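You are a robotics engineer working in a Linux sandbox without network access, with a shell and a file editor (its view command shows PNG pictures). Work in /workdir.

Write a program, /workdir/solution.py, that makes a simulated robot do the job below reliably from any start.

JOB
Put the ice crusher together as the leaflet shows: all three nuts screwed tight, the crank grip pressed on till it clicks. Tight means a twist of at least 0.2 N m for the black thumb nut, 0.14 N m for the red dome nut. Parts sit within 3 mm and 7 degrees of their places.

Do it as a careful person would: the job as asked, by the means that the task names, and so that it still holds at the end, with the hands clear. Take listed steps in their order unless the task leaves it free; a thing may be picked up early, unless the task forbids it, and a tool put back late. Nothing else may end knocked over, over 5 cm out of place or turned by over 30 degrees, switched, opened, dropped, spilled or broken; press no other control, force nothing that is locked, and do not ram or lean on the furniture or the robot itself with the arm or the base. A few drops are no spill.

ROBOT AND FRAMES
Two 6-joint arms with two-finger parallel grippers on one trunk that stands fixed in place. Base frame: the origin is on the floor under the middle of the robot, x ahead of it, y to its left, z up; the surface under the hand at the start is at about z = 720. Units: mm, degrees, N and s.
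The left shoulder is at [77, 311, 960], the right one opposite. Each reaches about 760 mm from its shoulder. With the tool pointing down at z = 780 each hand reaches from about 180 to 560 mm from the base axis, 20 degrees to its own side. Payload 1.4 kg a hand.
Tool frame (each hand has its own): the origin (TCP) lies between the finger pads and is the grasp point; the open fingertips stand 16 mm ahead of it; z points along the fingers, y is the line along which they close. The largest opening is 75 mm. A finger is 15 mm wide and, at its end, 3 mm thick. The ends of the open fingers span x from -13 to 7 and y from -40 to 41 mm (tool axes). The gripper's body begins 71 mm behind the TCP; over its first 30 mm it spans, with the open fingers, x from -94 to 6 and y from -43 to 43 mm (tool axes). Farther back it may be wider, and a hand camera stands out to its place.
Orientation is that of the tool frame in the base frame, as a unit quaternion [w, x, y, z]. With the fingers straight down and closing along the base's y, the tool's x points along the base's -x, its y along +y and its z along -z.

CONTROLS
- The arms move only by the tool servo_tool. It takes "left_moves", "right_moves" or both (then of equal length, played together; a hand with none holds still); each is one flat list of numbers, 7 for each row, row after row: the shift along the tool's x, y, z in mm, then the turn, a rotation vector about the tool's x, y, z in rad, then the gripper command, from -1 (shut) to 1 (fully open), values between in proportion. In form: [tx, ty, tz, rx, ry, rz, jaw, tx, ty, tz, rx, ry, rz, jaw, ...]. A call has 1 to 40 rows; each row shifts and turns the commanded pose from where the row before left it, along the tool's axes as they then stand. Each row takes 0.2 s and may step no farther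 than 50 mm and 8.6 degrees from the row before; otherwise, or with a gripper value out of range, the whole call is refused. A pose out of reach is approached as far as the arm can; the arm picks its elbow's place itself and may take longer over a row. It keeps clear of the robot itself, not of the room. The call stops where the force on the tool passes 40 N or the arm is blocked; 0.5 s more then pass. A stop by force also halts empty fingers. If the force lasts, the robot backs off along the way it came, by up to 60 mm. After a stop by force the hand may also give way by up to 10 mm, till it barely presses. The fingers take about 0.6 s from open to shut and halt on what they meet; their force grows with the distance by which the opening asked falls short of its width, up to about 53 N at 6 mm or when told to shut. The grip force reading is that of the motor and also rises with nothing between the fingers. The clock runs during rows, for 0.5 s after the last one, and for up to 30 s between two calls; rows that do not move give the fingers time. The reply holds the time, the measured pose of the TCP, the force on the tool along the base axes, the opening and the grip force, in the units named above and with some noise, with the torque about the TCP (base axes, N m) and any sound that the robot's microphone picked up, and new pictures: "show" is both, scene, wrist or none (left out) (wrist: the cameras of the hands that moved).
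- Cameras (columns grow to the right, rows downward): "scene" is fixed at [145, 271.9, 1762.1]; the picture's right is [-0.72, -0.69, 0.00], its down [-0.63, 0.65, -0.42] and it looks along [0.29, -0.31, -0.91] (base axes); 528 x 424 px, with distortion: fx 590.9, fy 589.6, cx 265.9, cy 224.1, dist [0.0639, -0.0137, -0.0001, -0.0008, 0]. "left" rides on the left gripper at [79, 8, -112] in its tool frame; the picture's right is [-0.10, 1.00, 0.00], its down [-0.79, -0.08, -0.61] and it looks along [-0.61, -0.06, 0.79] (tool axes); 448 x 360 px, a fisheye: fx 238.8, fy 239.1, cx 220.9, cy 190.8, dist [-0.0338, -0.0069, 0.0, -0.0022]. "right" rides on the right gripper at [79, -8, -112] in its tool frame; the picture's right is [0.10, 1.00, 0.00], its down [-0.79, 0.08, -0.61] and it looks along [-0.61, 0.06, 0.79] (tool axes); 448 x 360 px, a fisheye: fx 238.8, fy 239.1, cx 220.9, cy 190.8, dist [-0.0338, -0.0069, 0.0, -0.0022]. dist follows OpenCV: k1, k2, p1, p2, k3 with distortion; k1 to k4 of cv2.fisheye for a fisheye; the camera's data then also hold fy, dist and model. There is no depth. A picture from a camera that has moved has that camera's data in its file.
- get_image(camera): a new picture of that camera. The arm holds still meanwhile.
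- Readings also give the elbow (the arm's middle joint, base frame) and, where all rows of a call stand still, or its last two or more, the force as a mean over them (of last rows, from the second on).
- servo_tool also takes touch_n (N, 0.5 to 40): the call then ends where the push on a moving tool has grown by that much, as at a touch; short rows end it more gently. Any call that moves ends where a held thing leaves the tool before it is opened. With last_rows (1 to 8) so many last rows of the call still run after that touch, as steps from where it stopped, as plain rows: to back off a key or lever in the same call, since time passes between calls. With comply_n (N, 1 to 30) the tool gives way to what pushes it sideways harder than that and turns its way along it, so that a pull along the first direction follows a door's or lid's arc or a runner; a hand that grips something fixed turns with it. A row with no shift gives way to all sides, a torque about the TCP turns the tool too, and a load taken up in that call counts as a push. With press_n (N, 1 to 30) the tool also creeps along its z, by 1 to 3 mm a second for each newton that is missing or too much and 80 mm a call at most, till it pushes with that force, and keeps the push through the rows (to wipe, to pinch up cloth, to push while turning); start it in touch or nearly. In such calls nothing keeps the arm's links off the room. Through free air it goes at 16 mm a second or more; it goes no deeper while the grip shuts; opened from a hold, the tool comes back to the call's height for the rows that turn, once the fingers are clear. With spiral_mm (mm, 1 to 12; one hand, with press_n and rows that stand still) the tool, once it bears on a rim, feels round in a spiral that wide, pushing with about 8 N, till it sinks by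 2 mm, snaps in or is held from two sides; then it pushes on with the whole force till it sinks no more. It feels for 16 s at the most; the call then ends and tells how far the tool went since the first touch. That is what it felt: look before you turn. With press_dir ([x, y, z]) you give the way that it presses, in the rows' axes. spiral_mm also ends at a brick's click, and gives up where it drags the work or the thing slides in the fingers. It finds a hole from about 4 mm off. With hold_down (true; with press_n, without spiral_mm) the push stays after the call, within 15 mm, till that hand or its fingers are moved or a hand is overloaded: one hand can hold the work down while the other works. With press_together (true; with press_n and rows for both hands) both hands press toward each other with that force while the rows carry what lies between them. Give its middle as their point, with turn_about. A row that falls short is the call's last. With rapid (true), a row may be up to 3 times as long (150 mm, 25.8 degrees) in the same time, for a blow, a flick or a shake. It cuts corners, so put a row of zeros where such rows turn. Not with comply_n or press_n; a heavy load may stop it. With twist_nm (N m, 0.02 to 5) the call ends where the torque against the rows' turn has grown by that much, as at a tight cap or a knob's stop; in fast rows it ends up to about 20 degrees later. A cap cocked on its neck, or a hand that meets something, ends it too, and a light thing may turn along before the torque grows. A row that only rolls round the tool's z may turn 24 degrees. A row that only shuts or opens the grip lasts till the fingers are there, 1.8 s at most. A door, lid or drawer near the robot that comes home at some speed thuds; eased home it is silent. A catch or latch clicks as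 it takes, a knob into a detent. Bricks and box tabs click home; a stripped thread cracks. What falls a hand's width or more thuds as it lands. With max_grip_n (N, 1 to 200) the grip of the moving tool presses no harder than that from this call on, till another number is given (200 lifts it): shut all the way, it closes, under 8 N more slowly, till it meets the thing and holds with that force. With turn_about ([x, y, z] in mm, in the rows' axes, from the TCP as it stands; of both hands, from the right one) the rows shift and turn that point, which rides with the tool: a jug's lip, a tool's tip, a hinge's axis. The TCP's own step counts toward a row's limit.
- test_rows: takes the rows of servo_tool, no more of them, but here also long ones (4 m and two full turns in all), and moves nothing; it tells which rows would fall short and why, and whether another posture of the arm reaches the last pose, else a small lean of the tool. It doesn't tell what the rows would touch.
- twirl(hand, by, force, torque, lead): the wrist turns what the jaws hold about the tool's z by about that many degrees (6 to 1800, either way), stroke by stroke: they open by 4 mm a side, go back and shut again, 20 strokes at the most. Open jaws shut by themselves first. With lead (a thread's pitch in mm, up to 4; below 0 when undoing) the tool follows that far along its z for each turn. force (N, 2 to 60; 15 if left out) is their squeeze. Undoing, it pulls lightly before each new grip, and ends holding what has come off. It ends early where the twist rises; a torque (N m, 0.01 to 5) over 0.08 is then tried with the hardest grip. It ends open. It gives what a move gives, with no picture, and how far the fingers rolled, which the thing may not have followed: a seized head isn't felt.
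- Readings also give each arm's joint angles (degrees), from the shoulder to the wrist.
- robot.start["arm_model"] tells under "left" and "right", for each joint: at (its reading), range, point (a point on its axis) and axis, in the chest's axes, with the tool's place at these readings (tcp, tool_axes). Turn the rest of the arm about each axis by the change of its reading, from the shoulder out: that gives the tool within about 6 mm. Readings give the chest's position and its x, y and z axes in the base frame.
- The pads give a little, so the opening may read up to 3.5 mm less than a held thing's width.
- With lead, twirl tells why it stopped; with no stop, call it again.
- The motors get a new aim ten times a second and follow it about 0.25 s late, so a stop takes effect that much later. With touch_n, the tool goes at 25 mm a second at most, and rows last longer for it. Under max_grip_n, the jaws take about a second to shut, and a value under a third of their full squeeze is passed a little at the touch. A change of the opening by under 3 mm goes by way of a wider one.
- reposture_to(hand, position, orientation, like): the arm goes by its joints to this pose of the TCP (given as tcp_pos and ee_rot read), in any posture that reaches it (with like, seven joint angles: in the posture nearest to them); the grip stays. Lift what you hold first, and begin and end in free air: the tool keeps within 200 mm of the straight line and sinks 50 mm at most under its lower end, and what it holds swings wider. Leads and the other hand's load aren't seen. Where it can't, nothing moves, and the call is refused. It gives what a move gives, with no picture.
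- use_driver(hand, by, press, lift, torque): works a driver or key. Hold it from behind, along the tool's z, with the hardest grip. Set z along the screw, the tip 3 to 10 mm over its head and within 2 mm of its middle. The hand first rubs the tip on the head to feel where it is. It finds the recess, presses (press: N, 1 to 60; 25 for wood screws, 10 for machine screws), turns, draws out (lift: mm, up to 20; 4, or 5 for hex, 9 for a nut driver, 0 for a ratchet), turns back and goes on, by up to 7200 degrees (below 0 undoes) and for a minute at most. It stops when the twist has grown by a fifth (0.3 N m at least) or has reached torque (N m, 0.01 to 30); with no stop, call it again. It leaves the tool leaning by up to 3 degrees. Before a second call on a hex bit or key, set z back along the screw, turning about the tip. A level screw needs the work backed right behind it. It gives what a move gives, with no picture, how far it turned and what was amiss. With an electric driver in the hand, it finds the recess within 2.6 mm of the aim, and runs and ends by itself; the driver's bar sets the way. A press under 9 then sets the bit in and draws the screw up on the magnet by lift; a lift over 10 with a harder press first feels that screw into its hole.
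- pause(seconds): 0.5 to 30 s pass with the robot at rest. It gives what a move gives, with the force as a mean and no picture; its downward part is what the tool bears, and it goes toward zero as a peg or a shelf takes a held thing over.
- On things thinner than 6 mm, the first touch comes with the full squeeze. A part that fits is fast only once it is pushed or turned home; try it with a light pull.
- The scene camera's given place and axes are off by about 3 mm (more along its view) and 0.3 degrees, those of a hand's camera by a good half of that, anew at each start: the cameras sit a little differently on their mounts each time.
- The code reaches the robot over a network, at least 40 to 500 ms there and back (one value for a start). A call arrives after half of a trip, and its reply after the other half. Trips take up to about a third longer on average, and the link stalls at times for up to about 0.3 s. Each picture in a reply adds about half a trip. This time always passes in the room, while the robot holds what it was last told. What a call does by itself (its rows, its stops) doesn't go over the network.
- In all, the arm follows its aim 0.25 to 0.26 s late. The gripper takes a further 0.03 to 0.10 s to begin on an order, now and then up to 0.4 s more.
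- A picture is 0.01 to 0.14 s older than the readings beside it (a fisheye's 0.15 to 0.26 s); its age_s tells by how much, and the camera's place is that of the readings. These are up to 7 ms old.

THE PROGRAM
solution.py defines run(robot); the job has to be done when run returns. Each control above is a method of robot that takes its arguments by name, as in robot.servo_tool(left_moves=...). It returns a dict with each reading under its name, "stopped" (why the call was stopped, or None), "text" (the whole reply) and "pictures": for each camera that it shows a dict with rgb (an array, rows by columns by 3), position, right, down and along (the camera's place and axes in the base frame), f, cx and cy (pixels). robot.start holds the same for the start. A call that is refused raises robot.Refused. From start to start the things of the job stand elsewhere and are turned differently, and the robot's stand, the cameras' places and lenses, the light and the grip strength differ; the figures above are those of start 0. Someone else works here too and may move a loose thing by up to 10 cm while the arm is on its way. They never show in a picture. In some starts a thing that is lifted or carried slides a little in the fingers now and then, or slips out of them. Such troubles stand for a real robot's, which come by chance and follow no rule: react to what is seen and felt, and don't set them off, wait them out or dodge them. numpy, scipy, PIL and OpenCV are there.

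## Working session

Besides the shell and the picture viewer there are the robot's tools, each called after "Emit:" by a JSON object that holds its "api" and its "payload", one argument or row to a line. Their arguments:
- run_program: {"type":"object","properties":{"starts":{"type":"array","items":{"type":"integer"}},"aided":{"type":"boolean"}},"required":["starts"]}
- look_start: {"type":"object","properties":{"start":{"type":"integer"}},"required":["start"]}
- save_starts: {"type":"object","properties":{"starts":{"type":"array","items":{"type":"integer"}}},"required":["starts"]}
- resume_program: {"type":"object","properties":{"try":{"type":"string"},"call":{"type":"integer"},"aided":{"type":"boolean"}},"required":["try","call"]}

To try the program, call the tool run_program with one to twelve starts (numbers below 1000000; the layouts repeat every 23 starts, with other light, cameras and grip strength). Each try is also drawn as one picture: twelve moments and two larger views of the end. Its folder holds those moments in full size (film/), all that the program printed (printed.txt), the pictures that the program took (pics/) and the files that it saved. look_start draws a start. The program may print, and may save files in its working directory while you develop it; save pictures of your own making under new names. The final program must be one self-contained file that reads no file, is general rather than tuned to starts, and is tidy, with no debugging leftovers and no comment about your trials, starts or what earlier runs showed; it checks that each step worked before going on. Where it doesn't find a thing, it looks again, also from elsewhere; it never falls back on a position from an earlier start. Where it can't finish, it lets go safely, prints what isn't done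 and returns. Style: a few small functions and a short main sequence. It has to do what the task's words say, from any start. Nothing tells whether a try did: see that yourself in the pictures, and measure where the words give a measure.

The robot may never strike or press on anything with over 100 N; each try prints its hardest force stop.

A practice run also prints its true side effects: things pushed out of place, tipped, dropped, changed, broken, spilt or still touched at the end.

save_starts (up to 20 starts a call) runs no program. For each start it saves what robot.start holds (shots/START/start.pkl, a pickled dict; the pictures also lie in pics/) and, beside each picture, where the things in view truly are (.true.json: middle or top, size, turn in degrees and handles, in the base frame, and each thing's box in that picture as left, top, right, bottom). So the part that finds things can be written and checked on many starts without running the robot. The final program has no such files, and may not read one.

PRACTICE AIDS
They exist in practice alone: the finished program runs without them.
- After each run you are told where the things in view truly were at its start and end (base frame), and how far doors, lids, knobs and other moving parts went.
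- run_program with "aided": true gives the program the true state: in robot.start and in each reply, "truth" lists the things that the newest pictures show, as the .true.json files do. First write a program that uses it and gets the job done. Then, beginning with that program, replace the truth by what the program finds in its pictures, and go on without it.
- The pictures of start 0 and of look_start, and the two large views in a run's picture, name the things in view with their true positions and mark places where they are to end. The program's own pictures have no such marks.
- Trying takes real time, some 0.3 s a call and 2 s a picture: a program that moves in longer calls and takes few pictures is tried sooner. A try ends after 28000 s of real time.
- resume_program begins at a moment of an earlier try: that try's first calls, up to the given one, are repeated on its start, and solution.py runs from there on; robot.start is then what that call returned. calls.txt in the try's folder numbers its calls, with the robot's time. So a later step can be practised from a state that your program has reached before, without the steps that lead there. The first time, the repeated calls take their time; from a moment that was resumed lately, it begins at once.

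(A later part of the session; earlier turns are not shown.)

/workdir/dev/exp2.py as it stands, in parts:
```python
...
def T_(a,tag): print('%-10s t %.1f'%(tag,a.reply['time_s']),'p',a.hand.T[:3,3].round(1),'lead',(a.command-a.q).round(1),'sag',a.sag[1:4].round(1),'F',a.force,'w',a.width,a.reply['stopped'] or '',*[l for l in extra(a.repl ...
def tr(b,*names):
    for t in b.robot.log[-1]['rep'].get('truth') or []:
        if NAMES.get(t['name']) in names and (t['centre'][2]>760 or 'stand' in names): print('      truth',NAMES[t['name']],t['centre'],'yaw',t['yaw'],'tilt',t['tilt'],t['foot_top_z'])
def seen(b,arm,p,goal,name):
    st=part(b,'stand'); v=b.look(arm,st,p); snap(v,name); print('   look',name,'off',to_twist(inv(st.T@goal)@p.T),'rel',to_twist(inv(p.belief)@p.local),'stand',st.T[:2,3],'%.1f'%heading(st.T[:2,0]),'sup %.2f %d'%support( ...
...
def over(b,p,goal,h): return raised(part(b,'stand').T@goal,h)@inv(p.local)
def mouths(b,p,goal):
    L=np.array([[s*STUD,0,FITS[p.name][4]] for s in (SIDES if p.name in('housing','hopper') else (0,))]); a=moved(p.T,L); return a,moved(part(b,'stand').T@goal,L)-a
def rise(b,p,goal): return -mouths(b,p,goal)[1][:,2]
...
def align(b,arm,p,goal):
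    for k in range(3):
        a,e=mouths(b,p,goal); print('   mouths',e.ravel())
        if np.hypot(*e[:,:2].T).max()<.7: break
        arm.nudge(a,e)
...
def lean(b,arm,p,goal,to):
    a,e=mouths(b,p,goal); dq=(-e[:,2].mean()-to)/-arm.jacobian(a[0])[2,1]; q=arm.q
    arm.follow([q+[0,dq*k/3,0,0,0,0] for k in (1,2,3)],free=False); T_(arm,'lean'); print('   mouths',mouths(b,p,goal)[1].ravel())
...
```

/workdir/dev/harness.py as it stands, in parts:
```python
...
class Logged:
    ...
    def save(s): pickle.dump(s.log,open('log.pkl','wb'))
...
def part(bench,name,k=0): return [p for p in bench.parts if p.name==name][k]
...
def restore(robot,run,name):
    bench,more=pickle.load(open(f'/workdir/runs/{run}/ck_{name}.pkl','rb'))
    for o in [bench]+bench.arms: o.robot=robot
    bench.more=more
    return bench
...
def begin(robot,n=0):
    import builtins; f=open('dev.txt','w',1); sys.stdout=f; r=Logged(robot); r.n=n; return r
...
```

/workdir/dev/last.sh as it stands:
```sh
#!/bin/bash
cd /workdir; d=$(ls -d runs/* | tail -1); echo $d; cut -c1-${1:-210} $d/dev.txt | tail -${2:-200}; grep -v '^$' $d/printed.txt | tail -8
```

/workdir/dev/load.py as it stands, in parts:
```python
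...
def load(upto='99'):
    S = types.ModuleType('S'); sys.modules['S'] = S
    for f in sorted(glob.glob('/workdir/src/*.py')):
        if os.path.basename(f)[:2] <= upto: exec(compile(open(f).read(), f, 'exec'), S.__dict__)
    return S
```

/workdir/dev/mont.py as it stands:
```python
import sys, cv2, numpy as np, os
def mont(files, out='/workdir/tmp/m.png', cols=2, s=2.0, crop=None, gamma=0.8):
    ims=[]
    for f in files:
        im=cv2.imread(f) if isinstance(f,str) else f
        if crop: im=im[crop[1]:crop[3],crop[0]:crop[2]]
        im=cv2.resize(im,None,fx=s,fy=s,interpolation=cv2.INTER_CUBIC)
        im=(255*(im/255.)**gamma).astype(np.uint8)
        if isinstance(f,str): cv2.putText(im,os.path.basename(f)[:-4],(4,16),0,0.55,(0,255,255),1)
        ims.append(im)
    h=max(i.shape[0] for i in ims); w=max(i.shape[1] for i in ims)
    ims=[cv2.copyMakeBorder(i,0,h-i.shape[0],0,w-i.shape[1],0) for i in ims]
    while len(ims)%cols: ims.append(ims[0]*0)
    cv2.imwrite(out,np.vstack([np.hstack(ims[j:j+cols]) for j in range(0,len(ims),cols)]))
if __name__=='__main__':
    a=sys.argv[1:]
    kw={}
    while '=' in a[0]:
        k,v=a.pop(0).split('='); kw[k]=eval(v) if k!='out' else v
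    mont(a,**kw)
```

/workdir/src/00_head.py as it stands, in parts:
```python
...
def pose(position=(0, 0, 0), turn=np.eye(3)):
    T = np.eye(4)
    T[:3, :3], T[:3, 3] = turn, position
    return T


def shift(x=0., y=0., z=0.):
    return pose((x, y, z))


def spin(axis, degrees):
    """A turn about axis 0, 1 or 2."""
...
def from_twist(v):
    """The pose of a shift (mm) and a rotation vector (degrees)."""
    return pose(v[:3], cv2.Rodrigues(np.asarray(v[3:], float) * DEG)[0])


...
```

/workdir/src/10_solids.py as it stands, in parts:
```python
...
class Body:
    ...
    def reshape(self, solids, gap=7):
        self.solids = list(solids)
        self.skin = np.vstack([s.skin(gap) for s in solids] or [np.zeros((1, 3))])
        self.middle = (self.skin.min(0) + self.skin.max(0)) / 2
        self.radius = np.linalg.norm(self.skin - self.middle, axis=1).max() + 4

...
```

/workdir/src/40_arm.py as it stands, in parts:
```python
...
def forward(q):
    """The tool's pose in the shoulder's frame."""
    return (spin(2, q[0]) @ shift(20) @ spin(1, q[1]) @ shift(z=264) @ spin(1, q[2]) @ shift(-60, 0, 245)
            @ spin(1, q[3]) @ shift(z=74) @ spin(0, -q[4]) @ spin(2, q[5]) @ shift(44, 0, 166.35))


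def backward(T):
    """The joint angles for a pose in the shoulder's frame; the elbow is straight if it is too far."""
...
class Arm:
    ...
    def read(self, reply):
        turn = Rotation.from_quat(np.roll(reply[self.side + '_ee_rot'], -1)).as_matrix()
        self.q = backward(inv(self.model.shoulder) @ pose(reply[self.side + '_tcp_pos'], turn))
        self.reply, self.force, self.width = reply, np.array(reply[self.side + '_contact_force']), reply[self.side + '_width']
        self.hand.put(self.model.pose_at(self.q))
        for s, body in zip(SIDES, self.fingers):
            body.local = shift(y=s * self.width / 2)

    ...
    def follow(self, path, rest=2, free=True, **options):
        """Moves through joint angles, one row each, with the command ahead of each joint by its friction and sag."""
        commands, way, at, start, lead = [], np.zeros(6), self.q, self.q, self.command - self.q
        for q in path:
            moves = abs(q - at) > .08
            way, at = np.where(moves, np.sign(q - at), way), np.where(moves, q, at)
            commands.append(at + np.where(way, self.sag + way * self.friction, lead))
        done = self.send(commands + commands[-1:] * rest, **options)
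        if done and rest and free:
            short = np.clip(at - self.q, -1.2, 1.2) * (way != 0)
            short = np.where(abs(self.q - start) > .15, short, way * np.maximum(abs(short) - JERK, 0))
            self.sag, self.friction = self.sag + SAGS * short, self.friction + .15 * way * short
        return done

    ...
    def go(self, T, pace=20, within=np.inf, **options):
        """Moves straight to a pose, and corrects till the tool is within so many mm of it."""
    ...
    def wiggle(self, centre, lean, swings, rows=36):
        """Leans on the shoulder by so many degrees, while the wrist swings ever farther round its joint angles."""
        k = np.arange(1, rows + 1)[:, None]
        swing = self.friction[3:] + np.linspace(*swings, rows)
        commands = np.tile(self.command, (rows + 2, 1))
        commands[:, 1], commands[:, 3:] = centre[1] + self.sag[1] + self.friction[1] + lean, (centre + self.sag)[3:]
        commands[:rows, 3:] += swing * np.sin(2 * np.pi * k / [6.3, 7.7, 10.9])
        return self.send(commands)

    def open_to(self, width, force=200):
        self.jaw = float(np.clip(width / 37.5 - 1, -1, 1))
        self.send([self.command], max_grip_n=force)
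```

```bash
/workdir/dev/last.sh 200 | grep -v 'truth nut .482.0, -64'
```

```text
runs/017_start23
left 15 -120 25 (np.float64(2.4059651874770855), 315)
left 30 -110 15 (np.float64(2.0791015005953155), 285)
right 15 0 0 (inf, 0)
right 30 65 80 (np.float64(2.0947494381342944), 0)
   part moved [ 0.77  2.21  0.   -0.   -0.   -0.  ] sup 0.74 67
   off [-0.56 -0.97 -0.28  0.03  0.02  0.23]
shut       t 606.4 p [426.5 162.3 749. ] lead [ 0.3  0.8  1.1 -1.2 -0.6  0.3] sag [-0.5  0.2 -0.3] F [-0.8 -0.3  2.8] w 23.1 
lifted     t 608.4 p [429.6 161.1 797.2] lead [ 0.4 -1.6 -0.3  0.6 -0.7  0.5] sag [-0.4  0.4 -0.3] F [-1.6 -0.4 -3.7] w 23.1 
   in hand [ 0.28 -0.03  0.7   0.36 -0.65  0.  ] sup 0.34 58
over       t 615.1 p [486.  89. 915.] lead [-0.2  0.3 -0.5  0.4  0.8  0.4] sag [-0.7  0.3  0. ] F [-7.   5.2 -2.4] w 23.1 
   look nut_over off [ 5.71 -4.81 30.99 -1.01 -0.08  0.09] rel [-0.04 -0.04 -0.13 -0.33  0.39  0.  ] stand [482.56  13.65] -90.0 sup 0.45 59 est [488.97  88.26 902.98]
      truth nut [489.0, 89.0, 902.0] yaw 85.0 tilt 1 [895.0, 910.0]
   look nutnear off [ 1.17  0.36 17.49  0.78  0.07 -0.04] rel [ 0.35  0.24 -0.29  0.35  0.2   0.  ] stand [482.85  13.77] -89.9 sup 0.48 58 est [483.83  92.42 889.5 ]
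      truth nut [483.0, 93.0, 889.0] yaw 85.0 tilt 0 [881.0, 897.0]
   mouths [ -1.1   -0.56 -17.49]
   mouths [  4.33  -3.04 -13.84]
   mouths [ -0.42   0.14 -14.92]
lean       t 625.0 p [479.7  91.  890.2] lead [-0.3  0.9  0.9 -0.3 -0.6  0.4] sag [-0.8  0.6 -0.2] F [-2.7  2.4  2.3] w 23.1 
   mouths [ 0.19  0.11 -6.08]
   look nuton off [-0.01 -0.01  6.72  0.49  0.19 -0.34] rel [ 0.15  0.28 -0.28 -0.17 -0.15 -0.  ] stand [482.84  13.87] -89.9 sup 0.47 58 est [482.76  91.99 878.72]
      truth nut [482.0, 92.0, 878.0] yaw 84.0 tilt 0 [871.0, 886.0]
stroke     t 631.0 p [483.4  94.  891.4] lead [ 0.2  0.9 -0.1  0.7 -0.1  2. ] sag [-0.8  0.6 -0.2] F [-8.5  0.8 -0.3] w 23.1 
      M [0.16, 0.64, 0.08] grip 53.2
   look nuts0 off [   0.31   -0.65    6.25   -0.01   -0.63 -115.45] rel [-0.03  0.14 -0.97 -0.44 -0.16 -0.  ] stand [483.12  13.99] -89.9 sup 0.60 75 est [483.31  91.63 878.26]
      truth nut [482.0, 92.0, 878.0] yaw -27.0 tilt 0 [871.0, 886.0]
   off [-0.25  1.   -0.52 -0.03  0.02  0.15]
stroke 0   t 649.5 p [484.3  94.7 891.7] lead [ 0.5  0.7 -0.1  0.7 -1.   1.2] sag [-0.6  0.5 -0.1] F [-5.   0.9  0.8] w 23.8 
      M [0.18, 0.08, 0.09] grip 15.9
   off [-0.49  0.32 -1.18  0.19  0.04  0.09]
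stroke 1   t 665.1 p [484.   95.4 891.3] lead [ 0.4  1.3 -1.   1.4 -1.   1.5] sag [-0.5  0.5 -0.1] F [-9.   0.8  0.1] w 24.3 
      M [0.19, 0.11, 0.09] grip 15.6
   off [ 1.03  0.69 -0.64 -0.22 -0.01  0.32]
stroke 2   t 682.2 p [484.6  95.4 891. ] lead [ 0.4  0.7  0.2  0.2 -1.   0.7] sag [-0.4  0.4 -0.2] F [-9.4  1.7 -0.7] w 24.2 
      M [0.07, -0.14, 0.08] grip 15.6
   off [ 0.19 -0.17 -0.39 -0.16  0.    0.07]
stroke 3   t 698.9 p [484.2  94.7 890.4] lead [ 0.5  0.7  0.   0.3 -1.   1. ] sag [-0.5  0.5 -0.3] F [-8.5  0.7 -0.2] w 23.5 
      M [0.12, 0.06, 0.07] grip 15.5
   look nuts4 off [   0.38   -0.59    5.07   -0.18   -0.47 -115.45] rel [-0.12  0.15 -2.15 -0.63 -0.22  0.  ] stand [483.15  14.19] -89.9 sup 0.61 77 est [483.52  91.92 877.07]
      truth nut [482.0, 92.0, 877.0] yaw -118.0 tilt 0 [869.0, 884.0]
   off [ 0.76  1.37  1.47 -0.27  0.11  0.13]
stroke 4   t 722.2 p [484.3  95.2 888.7] lead [ 0.5  0.8 -0.4  0.7 -1.3  1. ] sag [-0.4  0.3 -0.1] F [-9.9  1.7 -1.4] w 23.9 
      M [0.19, 0.08, 0.07] grip 15.4
   off [-0.15  1.07 -0.22 -0.15  0.01  0.09]
stroke 5   t 737.1 p [484.2  94.7 889.8] lead [ 0.5  1.  -0.4  0.6 -1.   1.2] sag [-0.4  0.3 -0.2] F [-7.1  0.7  0.4] w 24.1 
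      M [0.13, 0.12, 0.07] grip 16.0
   off [ 0.78 -0.43  0.05  0.22 -0.07  0.11]
stroke 6   t 752.2 p [484.2  95.  888.3] lead [ 0.4  0.7 -0.2  0.4 -1.   0.9] sag [-0.3  0.1 -0. ] F [-8.7  1.4  0.5] w 24.1 
      M [0.14, 0.12, 0.06] grip 15.6
   off [ 1.19 -0.56 -0.09  0.04  0.03 -0.08]
stroke 7   t 766.8 p [484.4  95.  888.6] lead [ 0.4  1.1 -0.9  1.  -1.1  1. ] sag [-0.2 -0.   0. ] F [-10.5   1.7  -1.8] w 23.7 
      M [0.13, 0.11, 0.12] grip 16.3
   look nuts8 off [   0.07   -0.58    3.94   -0.05   -0.53 -115.45] rel [ 0.   -0.15 -3.28 -0.53 -0.15  0.  ] stand [483.06  14.41] -89.9 sup 0.57 77 est [483.11  92.09 875.94]
      truth nut [482.0, 92.0, 876.0] yaw 154.0 tilt 0 [868.0, 883.0]
   off [-0.05  0.18 -0.48 -0.13 -0.01  0.1 ]
stroke 8   t 784.8 p [483.9  93.9 889.2] lead [ 0.5  1.4 -1.1  1.1 -0.8  1. ] sag [-0.2 -0.1  0. ] F [-9.4  2.3 -1.2] w 23.9 
      M [0.17, 0.13, 0.08] grip 15.4
   off [-0.01  0.12  0.17 -0.16 -0.   -0.01]
stroke 9   t 802.0 p [484.3  94.7 888.2] lead [ 0.4  1.  -0.5  0.6 -0.8  1. ] sag [-0.2 -0.  -0. ] F [-5.2 -0.1 -0.2] w 23.9 
      M [0.16, 0.06, 0.04] grip 15.5
   off [-0.17  0.74 -1.1   0.17  0.03 -0.1 ]
stroke 10  t 817.2 p [484.4  95.1 889.3] lead [ 0.4  1.3 -0.5  0.4 -0.8  0.7] sag [-0.1 -0.1  0. ] F [-11.    1.1  -0.2] w 23.8 
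      M [-0.02, -0.04, 0.07] grip 15.8
   off [-0.3   0.75 -0.5  -0.11  0.11  0.22]
stroke 11  t 833.9 p [484.   94.7 888.3] lead [ 0.4  1.2 -0.4  0.2 -0.8  0.4] sag [-0.1 -0.1 -0.1] F [-10.5   1.5  -0.5] w 23.4 
      M [0.06, -0.07, 0.06] grip 16.1
   look nuts12 off [  -0.02   -0.54    2.74    0.06   -0.77 -115.45] rel [ 0.   -0.26 -4.48 -0.31 -0.18  0.  ] stand [483.01  14.14] -89.9 sup 0.59 79 est [482.83  91.82 874.76]
      truth nut [482.0, 92.0, 874.0] yaw 63.0 tilt 0 [867.0, 882.0]
   off [-0.28  0.58 -0.21 -0.05 -0.05 -0.01]
stroke 12  t 853.3 p [484.   95.  887.5] lead [ 0.5  1.1 -0.6  0.4 -1.   0.8] sag [-0.  -0.3  0. ] F [-9.7  0.8 -1.6] w 23.9 
      M [0.17, 0.14, 0.07] grip 15.5
   off [ 0.45 -0.02 -0.15  0.13  0.08 -0.17]
stroke 13  t 869.4 p [484.1  94.2 887.3] lead [ 0.4  1.1 -0.6  0.4 -0.7  1. ] sag [ 0.  -0.3  0. ] F [-9.3  1.3 -1.1] w 24.1 
      M [0.15, 0.09, 0.07] grip 15.7
   off [ 0.45 -1.11 -0.54  0.23 -0.03  0.15]
stroke 14  t 885.4 p [484.2  95.2 886.6] lead [ 0.4  1.3 -1.   0.7 -1.   0.8] sag [ 0.1 -0.4  0.1] F [-4.8  0.   1.3] w 24.0 
      M [0.13, 0.1, 0.06] grip 16.0
   off [-0.12  1.19  0.07 -0.33 -0.07 -0.17]
stroke 15  t 901.6 p [484.1  93.6 886.1] lead [ 0.5  1.4 -1.1  1.  -0.7  1.3] sag [ 0.1 -0.4  0.1] F [-8.2  0.2 -0.9] w 23.8 
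      M [0.11, 0.16, 0.09] grip 15.4
   look nuts16 off [  -0.24   -0.49    1.53    0.21   -0.44 -115.45] rel [ 0.05 -0.51 -5.68 -0.48  0.08  0.  ] stand [483.01  14.26] -89.9 sup 0.56 79 est [482.71  91.95 873.53]
      truth nut [482.0, 92.0, 873.0] yaw -27.0 tilt 0 [866.0, 881.0]
   off [-0.47  0.09 -0.97 -0.06 -0.    0.24]
stroke 16  t 917.1 p [484.5  94.2 886.4] lead [ 0.5  1.2 -0.6  0.5 -1.   1.1] sag [-0.  -0.1 -0.1] F [-6.6 -0.6  0.8] w 23.9 
      M [0.21, 0.09, 0.09] grip 16.0
   off [ 0.6  -1.18 -0.75  0.37  0.15  0.12]
stroke 17  t 932.6 p [484.3  94.3 885.7] lead [ 0.4  1.5 -1.1  0.9 -0.8  1.1] sag [ 0.  -0.2 -0.1] F [-9.3  1.3 -0.2] w 24.2 
      M [0.13, 0.09, 0.09] grip 16.0
   off [-0.8   1.27  0.09 -0.26 -0.   -0.06]
stroke 18  t 943.3 p [481.3  93.3 886.3] lead [0. 0. 0. 0. 0. 0.] sag [ 0.  -0.1 -0.1] F [-0.3  0.3  0.2] w 24.1 stopped in row 5 (left hand): the torque grew by the amount asked; the commanded pose i
      M [0.13, -0.09, -0.23] grip 16.3
lead 4     t 945.7 p [481.5  94.4 886.1] lead [ 0.3  0.   1.2  0.  -2.   3.3] sag [ 0.  -0.1 -0.1] F [ 3.4 -2.9  2.9] w 23.6 
      M [0.04, -0.03, 0.2] grip 36.8
lead 8     t 947.1 p [481.9  94.4 886.7] lead [ 0.4 -1.5  1.2 -0.9 -2.1  3.4] sag [ 0.  -0.1 -0.1] F [ 7.4 -3.3  0.7] w 23.6 
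      M [-0.1, 0.06, 0.24] grip 37.0
lead 12    t 948.6 p [482.   94.6 886.7] lead [ 0.4 -1.1  0.6 -0.2 -2.1  3.3] sag [ 0.  -0.1 -0.1] F [ 7.2 -3.9 -0.3] w 23.6 
      M [-0.06, 0.15, 0.23] grip 36.9
lead 16    t 950.0 p [482.   94.7 886. ] lead [ 0.4  1.5 -1.3  1.2 -2.2  3.7] sag [ 0.  -0.1 -0.1] F [-8.3  2.4 -0.2] w 23.6 
      M [-0.1, -0.17, 0.26] grip 36.7
lead 20    t 951.4 p [482.1  94.7 886. ] lead [ 0.4  1.5 -1.4  1.3 -2.3  3.9] sag [ 0.  -0.1 -0.1] F [-7.   2.1 -0.1] w 23.6 
      M [-0.06, 0.0, 0.32] grip 36.3
lead 24    t 952.9 p [482.3  94.7 885.9] lead [ 0.5  1.4 -1.2  1.2 -2.4  4.1] sag [ 0.  -0.1 -0.1] F [-7.5  2.4  0. ] w 23.6 
      M [-0.01, -0.06, 0.36] grip 36.9
lead 28    t 954.3 p [482.5  94.8 886. ] lead [ 0.4  1.6 -1.5  1.6 -2.3  4.2] sag [ 0.  -0.1 -0.1] F [-6.9  1.5  0.2] w 23.5 
      M [0.02, -0.07, 0.4] grip 36.2
lead 32    t 955.7 p [483.3  94.6 886. ] lead [ 0.4  1.6 -1.6  2.  -2.   3.9] sag [ 0.  -0.1 -0.1] F [-8.3  1.5 -0.4] w 23.4 
      M [0.0, -0.13, 0.42] grip 35.9
lead 36    t 957.1 p [483.1  94.7 885.9] lead [ 0.5  1.5 -1.5  1.8 -2.3  4.5] sag [ 0.  -0.1 -0.1] F [-8.6  1.   0.4] w 23.3 
      M [0.03, -0.16, 0.46] grip 35.4
   look nutdone off [   0.13    0.37    1.75    0.37   -0.92 -115.45] rel [-0.89 -0.54 -5.46 -0.07 -0.02  0.  ] stand [482.28  14.22] -90.1 sup 0.66 66 est [482.37  92.91 873.71]
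      truth nut [482.0, 92.0, 872.0] yaw 58.0 tilt 0 [865.0, 880.0]
CHECKPOINT nuts call 367
== lid left pitch 30 q [-33.  36.  73.  42.  -0.  -4.]
   part moved [-0.62  0.4   0.    0.02  0.    0.  ] sup 0.70 207
   off [ 0.95 -0.4  -1.41  0.13  0.65 -0.05]
shut       t 976.7 p [ 346.5 -148.9  757.1] lead [ 0.1  1.3  1.2 -1.3  0.7 -0.6] sag [-0.2 -0.  -0.4] F [ 0.3 -0.4  4.4] w 32.6 
lifted     t 978.8 p [ 346.5 -148.   800.5] lead [ 0.1 -1.6 -1.1  0.6  0.5 -0.5] sag [-0.2 -0.  -0.4] F [-0.6  1.6 -4. ] w 32.6 
   in hand [-0.62  1.72  0.64  0.97  0.33  0.  ] sup 0.43 203
over       t 983.6 p [482.   19.5 988.3] lead [-0.1  0.9  0.  -0.4 -0.7  0.5] sag [-0.3 -0.4 -0.1] F [-0.5 -0.5  0.9] w 32.6 
   look lid_over off [-6.83 -0.76 65.3  -1.83 -0.56  0.99] rel [-0.28  0.49 -0.19 -1.25 -0.59 -0.  ] stand [481.37  13.89] -89.9 sup 0.27 203 est [487.18  17.81 975.29]
      truth lid [486.0, 19.0, 975.0] yaw -149.0 tilt 1 [962.0, 988.0]
near       t 989.9 p [477.5  17.5 959.2] lead [-0.4 -1.9  1.1 -1.5 -0.5  0.6] sag [-0.4 -0.2 -0.3] F [ 9.1 -6.2  2.1] w 32.6 
   look lid_near0 off [-1.78 -0.83 32.45  1.02  0.82  0.36] rel [-0.29  0.78 -0.25  0.23  0.34 -0.  ] stand [481.62  13.33] -90.0 sup 0.26 206 est [482.43  15.14 942.45]
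      truth lid [481.0, 17.0, 942.0] yaw -150.0 tilt 1 [929.0, 954.0]
   mouths [ -1.11  -1.62 -32.45]
   mouths [ -0.48  -0.11 -31.85]
lean       t 994.4 p [476.9  16.4 946.5] lead [-0.3  1.4  0.6 -0.9 -0.6  0.5] sag [-0.4 -0.2 -0.3] F [-1.5  1.6  1.5] w 32.6 
   mouths [  0.49   0.03 -20.67]
   look lid_in0 off [ 0.33 -1.05 21.31  0.1  -0.03 -0.08] rel [ 0.03  0.28 -0.16  0.04  0.36  0.  ] stand [481.77  13.29] -90.0 sup 0.23 206 est [480.88  14.1  931.31]
      truth lid [480.0, 16.0, 931.0] yaw -150.0 tilt 1 [918.0, 944.0]
   entered True
down       t 997.9 p [479.6  15.5 926.2] lead [-0.2  1.2  0.8 -0.9  0.5 -0.7] sag [-0.4 -0.2 -0.3] F [0.  1.  2.8] w 32.6 
   mouths [-1.8   0.69 -0.5 ]
away       t 1001.3 p [480.6  14.6 983.5] lead [-0.2  1.4 -1.3  1.1  0.4 -0.4] sag [-0.1 -0.1 -0.2] F [-8.9  6.1 -4.2] w 47.5 
   look lid_left off [-0.59  0.76 -0.43 -0.54 -0.43 -0.  ] rel [-0.59  0.76 -0.43 -0.54 -0.43 -0.  ] stand [481.33  13.46] -89.9 sup 0.44 187 est [482.38  13.11 909.57]
      truth lid [482.0, 14.0, 909.0] yaw -150.0 tilt 0 [897.0, 921.0]
CHECKPOINT lid call 388
== crank right pitch 30 q [ 36.  38.  64.  47.  13. -22.]
   part moved [-0.08  2.02 -0.   -0.    0.   -1.66] sup 0.75 131
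   off [ 1.37  0.21  1.42 -0.11  0.01  0.07]
shut       t 1021.3 p [275.9 -82.2 747.9] lead [ 0.6  0.4 -0.4 -0.  -0.5  0.6] sag [-0.4 -0.9  0.6] F [ 0.  -2.4  3.3] w 21.9 
lifted     t 1023.3 p [280.7 -81.9 795.1] lead [-0.  -1.4 -1.4  1.1 -0.2 -0.1] sag [-0.4 -0.7  0.5] F [-1.   0.1 -5.3] w 21.9 
   in hand [ 0.01 -0.11 -0.54 -0.55 -0.64 -4.57] sup 0.85 65
over       t 1032.5 p [475.1   5.9 981.3] lead [ 0.5  1.8 -1.8  1.3  1.  -0.3] sag [ 0.1 -1.1  0.5] F [-5.1 -4.1 -1.5] w 21.9 
   look crank_over off [-10.17   4.65  40.2    1.16   1.56  -0.04] rel [ 0.    0.11 -0.23  0.47  0.52  0.35] stand [481.48  14.77] -89.7 sup 0.45 68 est [476.94  33.48 975.4 ]
      truth crank [478.0, 38.0, 973.0] yaw 91.0 tilt 2 [960.0, 986.0]
CHECKPOINT crank_over call 400
   look c_near off [ 1.25 -0.05 21.59  0.07  0.6  -0.17] rel [ 0.07  0.   -0.28  0.34  1.02  0.19] stand [481.35  14.58] -89.7 sup 0.42 70 est [481.3   44.47 957.28]
      truth crank [482.0, 49.0, 955.0] yaw 91.0 tilt 0 [944.0, 967.0]
   mouths [ -0.04  -1.25 -21.59]
   mouths [  1.4    0.73 -20.79]
   mouths [ -1.18  -1.22 -24.64]
lean       t 1044.5 p [477.7  11.2 951.7] lead [ 0.3  2.2 -1.7  1.1 -0.5  0.4] sag [ 0.  -1.4  0.6] F [ 0.2 -1.   2.8] w 21.9 
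   mouths [ 2.52  0.62 -9.32]
   look c_lean off [ 0.03  2.94 11.51  1.77  1.55 -0.05] rel [ 0.12 -0.   -0.36  0.45  0.8   0.55] stand [481.16  14.06] -89.8 sup 0.43 62 est [478.45  42.92 946.72]
      truth crank [479.0, 48.0, 945.0] yaw 91.0 tilt 2 [933.0, 958.0]
      truth rotor [481.0, 15.0, 886.0] yaw -131.0 tilt 0 [837.0, 935.0]
turn       t 1048.3 p [486.7  13.1 955.3] lead [-0.   3.9 -3.7  4.1  0.7 -0.4] sag [ 0.  -1.4  0.6] F [-9.5 -5.4 -0.6] w 21.9 
      M [-0.09, 0.0, -0.08] grip 51.7
   look c_turn35 off [ 1.06  0.22 12.04 -3.1   0.36 34.02] rel [ 0.07 -0.13 -0.29 -0.58  0.32 -0.22] stand [482.19  15.01] -89.6 sup 0.55 65 est [465.31  39.49 947.41]
      truth crank [462.0, 43.0, 945.0] yaw 126.0 tilt 3 [932.0, 958.0]
      truth rotor [481.0, 14.0, 886.0] yaw -130.0 tilt 0 [837.0, 935.0]
turn       t 1052.9 p [477.6  15.9 953.9] lead [ 0.4 -0.1  0.3  1.3 -0.8  1. ] sag [ 0.  -1.4  0.6] F [7.2 4.3 5.5] w 21.9 
      M [-0.04, 0.01, 0.08] grip 52.5
   look c_turn-35 off [  0.39  -2.26  12.08  -0.33  -1.67 -35.43] rel [-0.03 -0.12 -0.13 -0.91 -0.01 -0.53] stand [481.64  13.58] -90.0 sup 0.52 66 est [500.17  37.04 948.89]
      truth crank [503.0, 42.0, 946.0] yaw 56.0 tilt 2 [934.0, 958.0]
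      truth rotor [481.0, 14.0, 886.0] yaw -131.0 tilt 0 [837.0, 935.0]
turn       t 1056.5 p [483.2  10.7 952.4] lead [-0.1  2.7 -2.1  2.3  1.4 -0.3] sag [ 0.  -1.4  0.6] F [-9.  -5.7 -0.4] w 21.9 
      M [-0.02, -0.03, -0.08] grip 52.4
   look c_turn0 off [ 1.57 -0.37 11.78 -0.86  0.55 -1.04] rel [ 0.24 -0.05 -0.38  0.34  0.7   0.09] stand [481.93  13.55] -89.7 sup 0.41 64 est [482.49  43.72 947.51]
      truth crank [482.0, 49.0, 945.0] yaw 90.0 tilt 1 [934.0, 957.0]
      truth rotor [481.0, 15.0, 886.0] yaw -130.0 tilt 0 [837.0, 935.0]
away       t 1061.3 p [ 473.8    8.2 1006.3] lead [-0.   2.9 -4.4  2.5  0.9 -0.1] sag [ 0.2 -1.4  1. ] F [-11.1  -6.   -5.7] w 37.9 
   look crank_left off [ 0.19 -0.1   1.01  0.05 -0.    0.02] rel [ 0.19 -0.1   1.01  0.05 -0.    0.02] stand [481.88  14.05] -90.0 sup 0.05 123 est [481.96  42.77 937.  ]
      truth crank [474.0, 46.0, 929.0] yaw 106.0 tilt 32 [897.0, 961.0]
      truth rotor [481.0, 14.0, 886.0] yaw -137.0 tilt 0 [837.0, 935.0]
CHECKPOINT crank call 417
```

```bash
cd /workdir && python -c "
import pickle,numpy as np
T=pickle.load(open('tmp/hands0.pkl','rb'))['crank']; print(T@[28.5,0,11,1],T@[35,0,11,1])"; grep -o '"name": "crank arm[^}]*' shots/0/pics/000_scene.true.json | head -2; python - <<'E'
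import json
for t in json.load(open('/workdir/shots/0/pics/000_scene.true.json'))['things']:
    if 'crank arm' in t['name']: print(t)
E
d=runs/017_start23/ov; rm -f tmp/m.png; python dev/mont.py cols=3 s=1.3 "crop=(250,130,650,480)" $d/crank_at.png $d/crank_held.png $d/crank_over.png $d/c_lean.png $d/c_turn0.png $d/crank_left.png
```

```text
[262.87788249 -53.90783097 739.10327925   1.        ] [259.23582286 -48.59452793 738.23482524   1.        ]
"name": "crank arm", "centre": [263.0, -52.0, 738.0], "size": [83.0, 26.0, 22.0], "yaw": 124.0, "tilt": 14, "foot_top_z": [719.0, 757.0], "box": [339, 283, 356, 330]
{'name': 'crank arm', 'centre': [263.0, -52.0, 738.0], 'size': [83.0, 26.0, 22.0], 'yaw': 124.0, 'tilt': 14, 'foot_top_z': [719.0, 757.0], 'box': [339, 283, 356, 330]}
```

View /workdir/tmp/m.png

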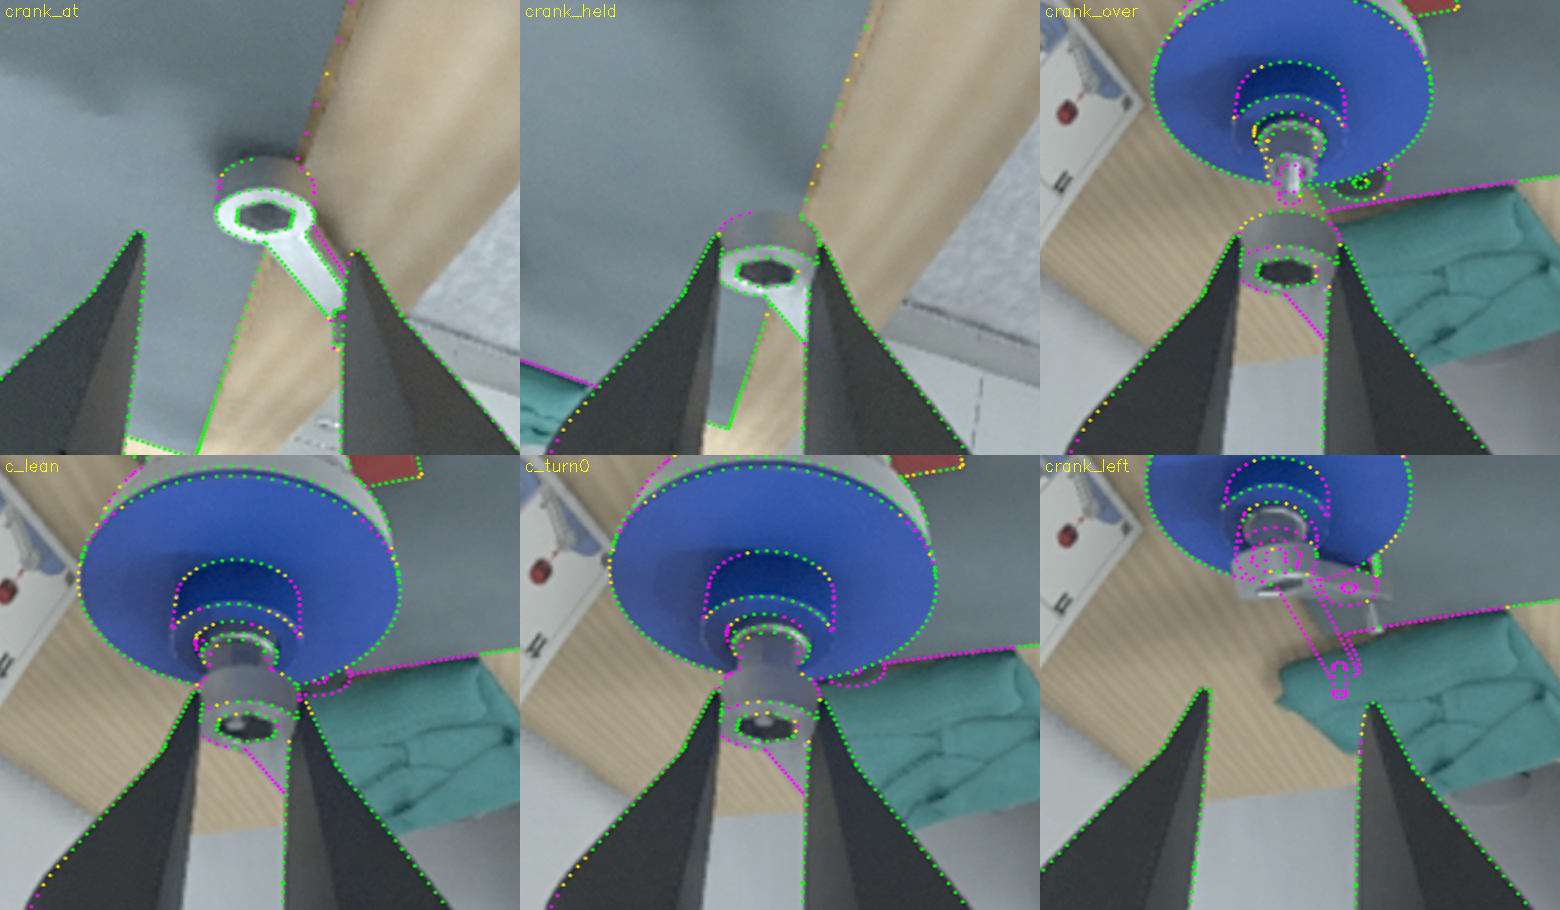

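```bash
cd /workdir && python - <<'E'
s=open('src/40_arm.py').read()
s=s.replace("""        commands, way, at, start, lead = [], np.zeros(6), self.q, self.q, self.command - self.q
""","""        commands, way, at, start = [], np.zeros(6), self.q, self.q
""")
s=s.replace("commands.append(at + np.where(way, self.sag + way * self.friction, lead))","commands.append(at + self.sag + way * self.friction)")
s=s.replace("""        commands = np.tile(self.command, (rows + 2, 1))
        commands[:, 1], commands[:, 3:] = centre[1] + self.sag[1] + self.friction[1] + lean, (centre + self.sag)[3:]
""","""        commands = np.tile(centre + self.sag + [0, self.friction[1] + lean, 0, 0, 0, 0], (rows + 2, 1))
""")
s=s.replace("""    def open_to(self""","""    def anchor(self):
        \"\"\"Gives the command afresh, since a stop or many rows leave it a little unknown.\"\"\"
        self.command = self.q + self.sag
        T = self.model.shoulder @ forward(self.command)
        turn = np.roll(Rotation.from_matrix(T[:3, :3]).as_quat(), 1)
        self.read(self.robot.reposture_to(hand=self.side, position=T[:3, 3].tolist(), orientation=turn.tolist()))

    def open_to(self""")
open('src/40_arm.py','w').write(s)
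E
cat > solution.py <<'E'
import sys; sys.path.insert(0,'/workdir/dev')
from exp2 import *
def run(robot):
    robot=begin(robot,400); b=restore(robot,'017_start23','crank_over'); st=part(b,'stand'); arm=b.arms[1]; p=part(b,'crank'); goal0=b.more['goal']
    try:
        arm.sag=np.array([0,-.5,-.3,-.2,0,0]); print(arm.friction); arm.anchor(); T_(arm,'anchor')
        for ang in (19,9,-1,-11,-21,-31):
            goal=goal0@spin(2,ang)
            arm.go(over(b,p,goal,17),8,2); T_(arm,'go'); seen(b,arm,p,goal,'c_near'); align(b,arm,p,goal); lean(b,arm,p,goal,3)
            if rise(b,p,goal)[0]>7: arm.wiggle(arm.q,1.,np.outer((0,.35),[1,1,1])); T_(arm,'wiggle'); print('   mouths',mouths(b,p,goal)[1].ravel())
            seen(b,arm,p,goal,'c_%d'%ang); tr(b,'rotor')
            arm.go(over(b,p,goal,17),8)
    finally: robot.save()
E
```

```text
(no output)
```

Emit:
{"api": "resume_program", "payload": {
  "try": "017_start23",
  "call": 400,
  "aided": true
}}

```text
start 23: the program ran to its end; ended at 1155 s after 56 calls; force stops 0; side effects: mill crank is still touched; picture: runs/018_start23/film.png
truly, at the start (base frame, mm): crusher stand middle [482.0, 14.0, 803.0], turned -90.0 degrees; steel catch cup middle [540.0, 184.0, 763.0], turned 3.0 degrees; red mill housing middle [467.0, 259.0, 792.0], turned 0.0 degrees; brass bush middle [618.0, 175.0, 726.0], turned -36.0 degrees; toothed ring middle [326.0, 73.0, 748.0], turned 4.0 degrees; toothed rotor middle [596.0, 11.0, 769.0], turned -100.0 degrees; white hopper middle [467.0, -231.0, 754.0], turned 0.0 degrees; blue hopper lid middle [347.0, -151.0, 741.0], turned 180.0 degrees; crank arm middle [263.0, -52.0, 738.0], turned 124.0 degrees; black thumb nut middle [333.0, -17.0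, 736.0], turned -151.0 degrees; black thumb nut middle [427.0, 160.0, 736.0], turned 49.0 degrees; red dome nut middle [236.0, -173.0, 730.0], turned 64.0 degrees; black crank grip middle [587.0, 120.0, 737.0], turned -174.0 degrees; crusher parts board middle [422.0, 14.0, 724.0], turned -90.0 degrees; teal t-shirt middle [490.0, 478.0, 734.0]
truly, at the end (base frame, mm): crusher stand middle [482.0, 14.0, 803.0], turned -90.0 degrees; steel catch cup middle [483.0, 14.0, 779.0], turned 0.0 degrees; red mill housing middle [481.0, 15.0, 882.0], turned -90.0 degrees; toothed rotor middle [482.0, 15.0, 886.0], turned -130.0 degrees; white hopper middle [481.0, 15.0, 878.0], turned 90.0 degrees; blue hopper lid middle [482.0, 15.0, 909.0], turned -150.0 degrees; crank arm middle [497.0, 44.0, 949.0], turned 60.0 degrees; black thumb nut middle [482.0, -64.0, 872.0], turned -74.0 degrees; black thumb nut middle [482.0, 92.0, 872.0], turned 56.0 degrees; red dome nut middle [236.0, -173.0, 730.0], turned 64.0 degrees; black crank grip middle [587.0, 120.0, 737.0], turned -174.0 degrees; crusher parts board middle [422.0, 14.0, 724.0], turned -90.0 degrees; leaflet middle [746.0, -70.0, 853.0], turned -91.0 degrees; teal t-shirt middle [490.0, 478.0, 734.0]
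```

```bash
/workdir/dev/last.sh 200 | sed 's/ rel \[.*stand/ stand/'
```

```text
runs/018_start23
[0.43 1.23 0.8  0.77 0.59 0.56]
anchor     t 1027.6 p [474.8  -0.4 977.9] lead [ 0.1 -0.9 -0.4 -0.7 -0.   0.3] sag [-0.5 -0.3 -0.2] F [-4.9 -3.9 -4.3] w 22.2 
go         t 1033.8 p [481.1  10.5 958.3] lead [ 0.   0.1  0.7 -1.2  1.   0. ] sag [ 0.1 -0.3 -0.2] F [2.6 1.4 2. ] w 22.2 
   look c_near off [ 1.36  2.56 15.98  1.66  1.04 -0.31] stand [481.71  14.35] -89.9 sup 0.34 70 est [469.9   42.08 951.45]
      truth crank [468.0, 47.0, 949.0] yaw 109.0 tilt 3 [936.0, 962.0]
   mouths [  2.87  -0.45 -15.98]
   mouths [ -1.44  -1.39 -18.53]
   mouths [ -0.77  -0.59 -18.37]
lean       t 1041.6 p [479.9  10.4 953.1] lead [ 0.   2.5 -0.3 -0.   0.   0. ] sag [ 0.1 -0.3 -0.2] F [-2.1 -1.6  4.2] w 22.2 
   mouths [  1.6    0.65 -10.93]
wiggle     t 1050.0 p [483.8  12.7 952.3] lead [ 0.1  1.9  0.6  0.2 -0.1 -0.4] sag [ 0.1 -0.3 -0.2] F [-3.9 -2.7  3.9] w 21.9 
   mouths [ -2.39  -1.78 -10.14]
   look c_19 off [ 0.66 -2.07 11.17  1.65  1.67 -0.96] stand [481.67  14.69] -89.8 sup 0.35 63 est [474.66  43.47 946.32]
      truth crank [473.0, 48.0, 944.0] yaw 109.0 tilt 4 [930.0, 957.0]
      truth rotor [481.0, 15.0, 886.0] yaw -131.0 tilt 0 [837.0, 935.0]
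go         t 1057.7 p [479.8  10.5 959. ] lead [-0.   1.4 -0.2 -0.1  0.1  0. ] sag [-0.2 -0.4 -0.1] F [-4.7 -4.4 -1. ] w 21.9 
   look c_near off [-1.09 -0.14 17.56  0.04  0.25  0.28] stand [481.37  14.91] -90.2 sup 0.35 69 est [477.12  42.07 953.42]
      truth crank [476.0, 46.0, 951.0] yaw 100.0 tilt 2 [939.0, 963.0]
   mouths [ -0.3    1.06 -17.56]
   mouths [ -1.37   0.28 -17.86]
   mouths [ -0.93   0.31 -18.06]
lean       t 1065.6 p [481.9  10.2 952.6] lead [ 0.1  2.3 -0.5  0.1  0.1  0.1] sag [-0.2 -0.4 -0.1] F [-6.9 -3.7  1.4] w 21.9 
   mouths [ -1.69   0.73 -10.55]
wiggle     t 1074.0 p [483.9  11.7 952.6] lead [ 0.1  1.6  0.9 -0.5 -0.1 -0.3] sag [-0.2 -0.4 -0.1] F [-1.  -0.4  5.6] w 21.9 
   mouths [ -3.64  -0.86 -10.53]
   look c_9 off [ 1.28 -1.96 11.52  0.76 -0.12  0.11] stand [481.85  14.18] -90.0 sup 0.40 63 est [479.22  43.92 947.57]
      truth crank [478.0, 49.0, 945.0] yaw 100.0 tilt 2 [933.0, 957.0]
      truth rotor [481.0, 15.0, 886.0] yaw -130.0 tilt 0 [837.0, 935.0]
go         t 1080.3 p [479.4  10.3 957.3] lead [ 0.1  1.3 -1.6  0.8 -0.  -0. ] sag [-0.2 -0.8  0.1] F [-8.6 -6.4 -3.6] w 21.9 
   look c_near off [-0.6  -0.46 15.23  0.34  0.66 -0.33] stand [481.46  14.62] -89.5 sup 0.41 67 est [482.34  42.66 950.89]
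      truth crank [482.0, 47.0, 949.0] yaw 90.0 tilt 2 [936.0, 961.0]
   mouths [ -0.46   0.61 -15.23]
   mouths [ -1.07   0.24 -15.7 ]
   mouths [ -0.87   0.05 -15.8 ]
lean       t 1088.1 p [481.2  11.5 952.2] lead [-0.   2.  -0.7  0.3  0.1  0. ] sag [-0.2 -0.8  0.1] F [-5.  -4.5  0.5] w 21.9 
   mouths [ -1.62  -0.51 -10.21]
wiggle     t 1096.5 p [483.2  12.5 952.5] lead [ 0.1  1.6  0.5 -0.5  0.  -0. ] sag [-0.2 -0.8  0.1] F [2.2 1.5 7. ] w 21.9 
   mouths [ -3.58  -1.56 -10.6 ]
   look c_-1 off [ 1.83 -2.08 11.27  0.73  0.76 -0.36] stand [481.81  14.18] -89.6 sup 0.40 63 est [484.48  44.64 946.88]
      truth crank [484.0, 49.0, 945.0] yaw 90.0 tilt 2 [932.0, 957.0]
      truth rotor [481.0, 15.0, 886.0] yaw -130.0 tilt 0 [837.0, 935.0]
go         t 1101.0 p [479.9  10.4 960.3] lead [ 0.5 -1.8  0.6 -0.9 -0.8  0.6] sag [-0.3 -0.5 -0. ] F [9.7 5.6 3.1] w 21.9 
   look c_near off [-0.29 -0.84 16.49  0.21 -0.25  0.19] stand [481.7   14.36] -89.6 sup 0.49 68 est [487.58  41.94 952.61]
      truth crank [488.0, 46.0, 950.0] yaw 81.0 tilt 1 [939.0, 962.0]
   mouths [ -0.76   0.44 -16.49]
   mouths [ -0.34  -0.02 -15.28]
lean       t 1106.0 p [480.1  11.2 950.5] lead [-0.   1.9 -0.5  0.2  0.2 -0. ] sag [-0.3 -0.5 -0. ] F [-2.3 -1.8  2.5] w 21.9 
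   mouths [-0.83 -0.19 -8.63]
wiggle     t 1114.5 p [481.9  12.3 950. ] lead [ 0.1  1.8  0.   0.   0.  -0.1] sag [-0.3 -0.5 -0. ] F [-3.5 -1.8  4.1] w 21.9 
   mouths [-2.64 -1.37 -8.08]
   look c_-11 off [ 2.89 -2.05 10.7   0.6  -0.34  0.23] stand [481.68  13.78] -89.7 sup 0.48 62 est [489.5   44.19 946.87]
      truth crank [489.0, 48.0, 945.0] yaw 81.0 tilt 2 [933.0, 957.0]
      truth rotor [482.0, 15.0, 886.0] yaw -130.0 tilt 0 [837.0, 935.0]
go         t 1119.3 p [477.9  11.  959.9] lead [ 0.3 -2.   0.8 -1.2 -0.7  0.5] sag [-0.4 -0.3 -0.2] F [7.8 4.9 1. ] w 21.9 
   look c_near off [-0.57  0.49 16.56 -0.03  0.13 -0.37] stand [481.92  13.66] -89.8 sup 0.52 70 est [491.48  40.   952.49]
      truth crank [492.0, 45.0, 950.0] yaw 70.0 tilt 2 [938.0, 962.0]
   mouths [  0.67   0.35 -16.56]
   mouths [ -2.33  -0.98 -16.53]
   mouths [  1.7    1.33 -14.46]
lean       t 1127.2 p [480.1  11.  950.5] lead [-0.   2.  -0.6  0.2  0.1 -0. ] sag [-0.4 -0.3 -0.2] F [-5.  -3.3  0.5] w 21.9 
   mouths [-1.29 -0.2  -8.66]
wiggle     t 1135.6 p [482.2  11.3 950.2] lead [ 0.1  1.8  0.2 -0.3  0.2  0.1] sag [-0.4 -0.3 -0.2] F [ 0.4 -0.2  4.9] w 21.9 
   mouths [-3.42 -0.41 -8.35]
   look c_-21 off [ 2.53 -1.44 10.94  0.17  0.06  0.06] stand [482.19  12.57] -89.9 sup 0.50 61 est [494.6   41.08 946.9 ]
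      truth crank [495.0, 47.0, 945.0] yaw 70.0 tilt 2 [933.0, 957.0]
      truth rotor [482.0, 15.0, 886.0] yaw -130.0 tilt 0 [837.0, 935.0]
go         t 1140.4 p [477.2  10.8 959.5] lead [ 0.3  1.6 -1.8  0.8 -0.8  0.8] sag [-0.1 -0.8 -0.1] F [-8.2 -7.2 -3.8] w 21.9 
   look c_near off [-0.56 -0.42 18.1   0.14 -0.11  0.33] stand [482.    13.23] -90.0 sup 0.53 67 est [496.52  37.14 954.14]
      truth crank [498.0, 42.0, 952.0] yaw 60.0 tilt 2 [939.0, 964.0]
   mouths [ -0.07   0.69 -18.1 ]
lean       t 1143.8 p [480.   10.9 952. ] lead [ 0.   2.1 -0.7  0.3  0.1  0. ] sag [-0.1 -0.8 -0.1] F [-7.5 -6.3  0.1] w 21.9 
   mouths [ -1.59   0.05 -10.07]
wiggle     t 1152.2 p [482.3  11.4 952. ] lead [ 0.1  2.  -0.1 -0.2  0.1  0. ] sag [-0.1 -0.8 -0.1] F [-2.2 -1.6  3.9] w 21.9 
   mouths [ -3.9   -0.41 -10.14]
   look c_-31 off [ 2.08 -2.04 11.17 -0.18  0.57  0.37] stand [482.66  12.79] -90.0 sup 0.52 61 est [499.97  38.23 946.87]
      truth crank [501.0, 44.0, 944.0] yaw 60.0 tilt 2 [932.0, 957.0]
      truth rotor [482.0, 15.0, 886.0] yaw -130.0 tilt 0 [837.0, 935.0]
```

```bash
cd /workdir/dev && cat > t_sag.py <<'E'
from exp2 import *
def qof(rep,side):
    s=1 if side=='left' else -1
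    return backward(inv(shift(60,300*s,960))@pose(rep[side+'_tcp_pos'],Rotation.from_quat(np.roll(rep[side+'_ee_rot'],-1)).as_matrix()))
def jac(q):
    T=forward(q); return np.array([(forward(q+d)[:3,3]-T[:3,3])/1000/(.01*DEG) for d in np.eye(6)*.01])
L=pickle.load(open('/workdir/runs/012_start23/log.pkl','rb'))
st=pickle.load(open('/workdir/shots/23/start.pkl','rb'))
kinds=['cup','housing','bush','ring','rotor','hopper']; ends=[36,62,86,117,153,177]
for side in ('left','right'):
    q0=qof(st,side); C=forward(q0); D=[]
    for i,e in enumerate(L):
        if e['call']!='servo_tool' or side+'_moves' not in e['kw']: continue
        rows=np.reshape(e['kw'][side+'_moves'],(-1,7)); cs=[backward(C)]
        for r in rows: C=C@from_twist(np.r_[r[:3],r[3:6]/DEG]); cs.append(backward(C))
        rep=e['rep']; q=qof(rep,side); cs=np.array(cs); d=np.diff(cs,axis=0)
        way=np.array([np.sign(d[abs(d[:,j])>.05,j][-1]) if (abs(d[:,j])>.05).any() else 0 for j in range(6)])
        kind=kinds[np.searchsorted(ends,i)] if rep[side+'_grip_force']>20 else None
        if len(rows)<36 and np.abs(q-q0).max()>3: D.append((cs[-1]-q,way,(abs(q-q0)>.8)&(np.sign(q-q0)==way),jac(q)[:,2],kind,q))
        q0=q
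    ks=[k for k in kinds if any(d[4]==k for d in D)]
    for j in range(6):
        E=[d for d in D if d[2][j]]
        A=np.array([[1,d[1][j]]+[d[3][j]*(d[4]==k) for k in ks] for d in E]); y=np.array([d[0][j] for d in E])
        if j not in (1,2,3): A=A[:,:2]
        k=np.linalg.lstsq(A,y)[0]; print(side,'J%d'%(j+1),len(E),'bias %.2f fric %.2f'%tuple(k[:2]),dict(zip(ks,k[2:].round(2).tolist())),'res %.2f'%np.std(y-A@k))
E
python t_sag.py
```

```text
left J1 9 bias 0.02 fric 0.26 {} res 0.17
left J2 15 bias -0.05 fric 1.05 {'cup': 1.15, 'housing': 2.69, 'bush': 2.31} res 0.33
left J3 21 bias -0.05 fric 0.71 {'cup': -0.84, 'housing': 0.26, 'bush': -1.58} res 0.51
left J4 21 bias -0.10 fric 0.84 {'cup': 53.35, 'housing': 15.36, 'bush': 2.26} res 0.30
left J5 9 bias -0.02 fric 0.67 {} res 0.15
left J6 5 bias 0.18 fric 0.44 {} res 0.15
right J1 7 bias -0.14 fric 0.06 {} res 0.19
right J2 19 bias -0.03 fric 1.16 {'ring': 1.96, 'rotor': 2.59, 'hopper': 1.34} res 0.31
right J3 21 bias -0.36 fric 0.84 {'ring': 0.87, 'rotor': 1.77, 'hopper': -0.11} res 0.32
right J4 24 bias 0.07 fric 0.73 {'ring': 16.12, 'rotor': 13.04, 'hopper': 3.93} res 0.36
right J5 5 bias 0.11 fric 0.62 {} res 0.09
right J6 7 bias 0.14 fric 0.35 {} res 0.18
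```

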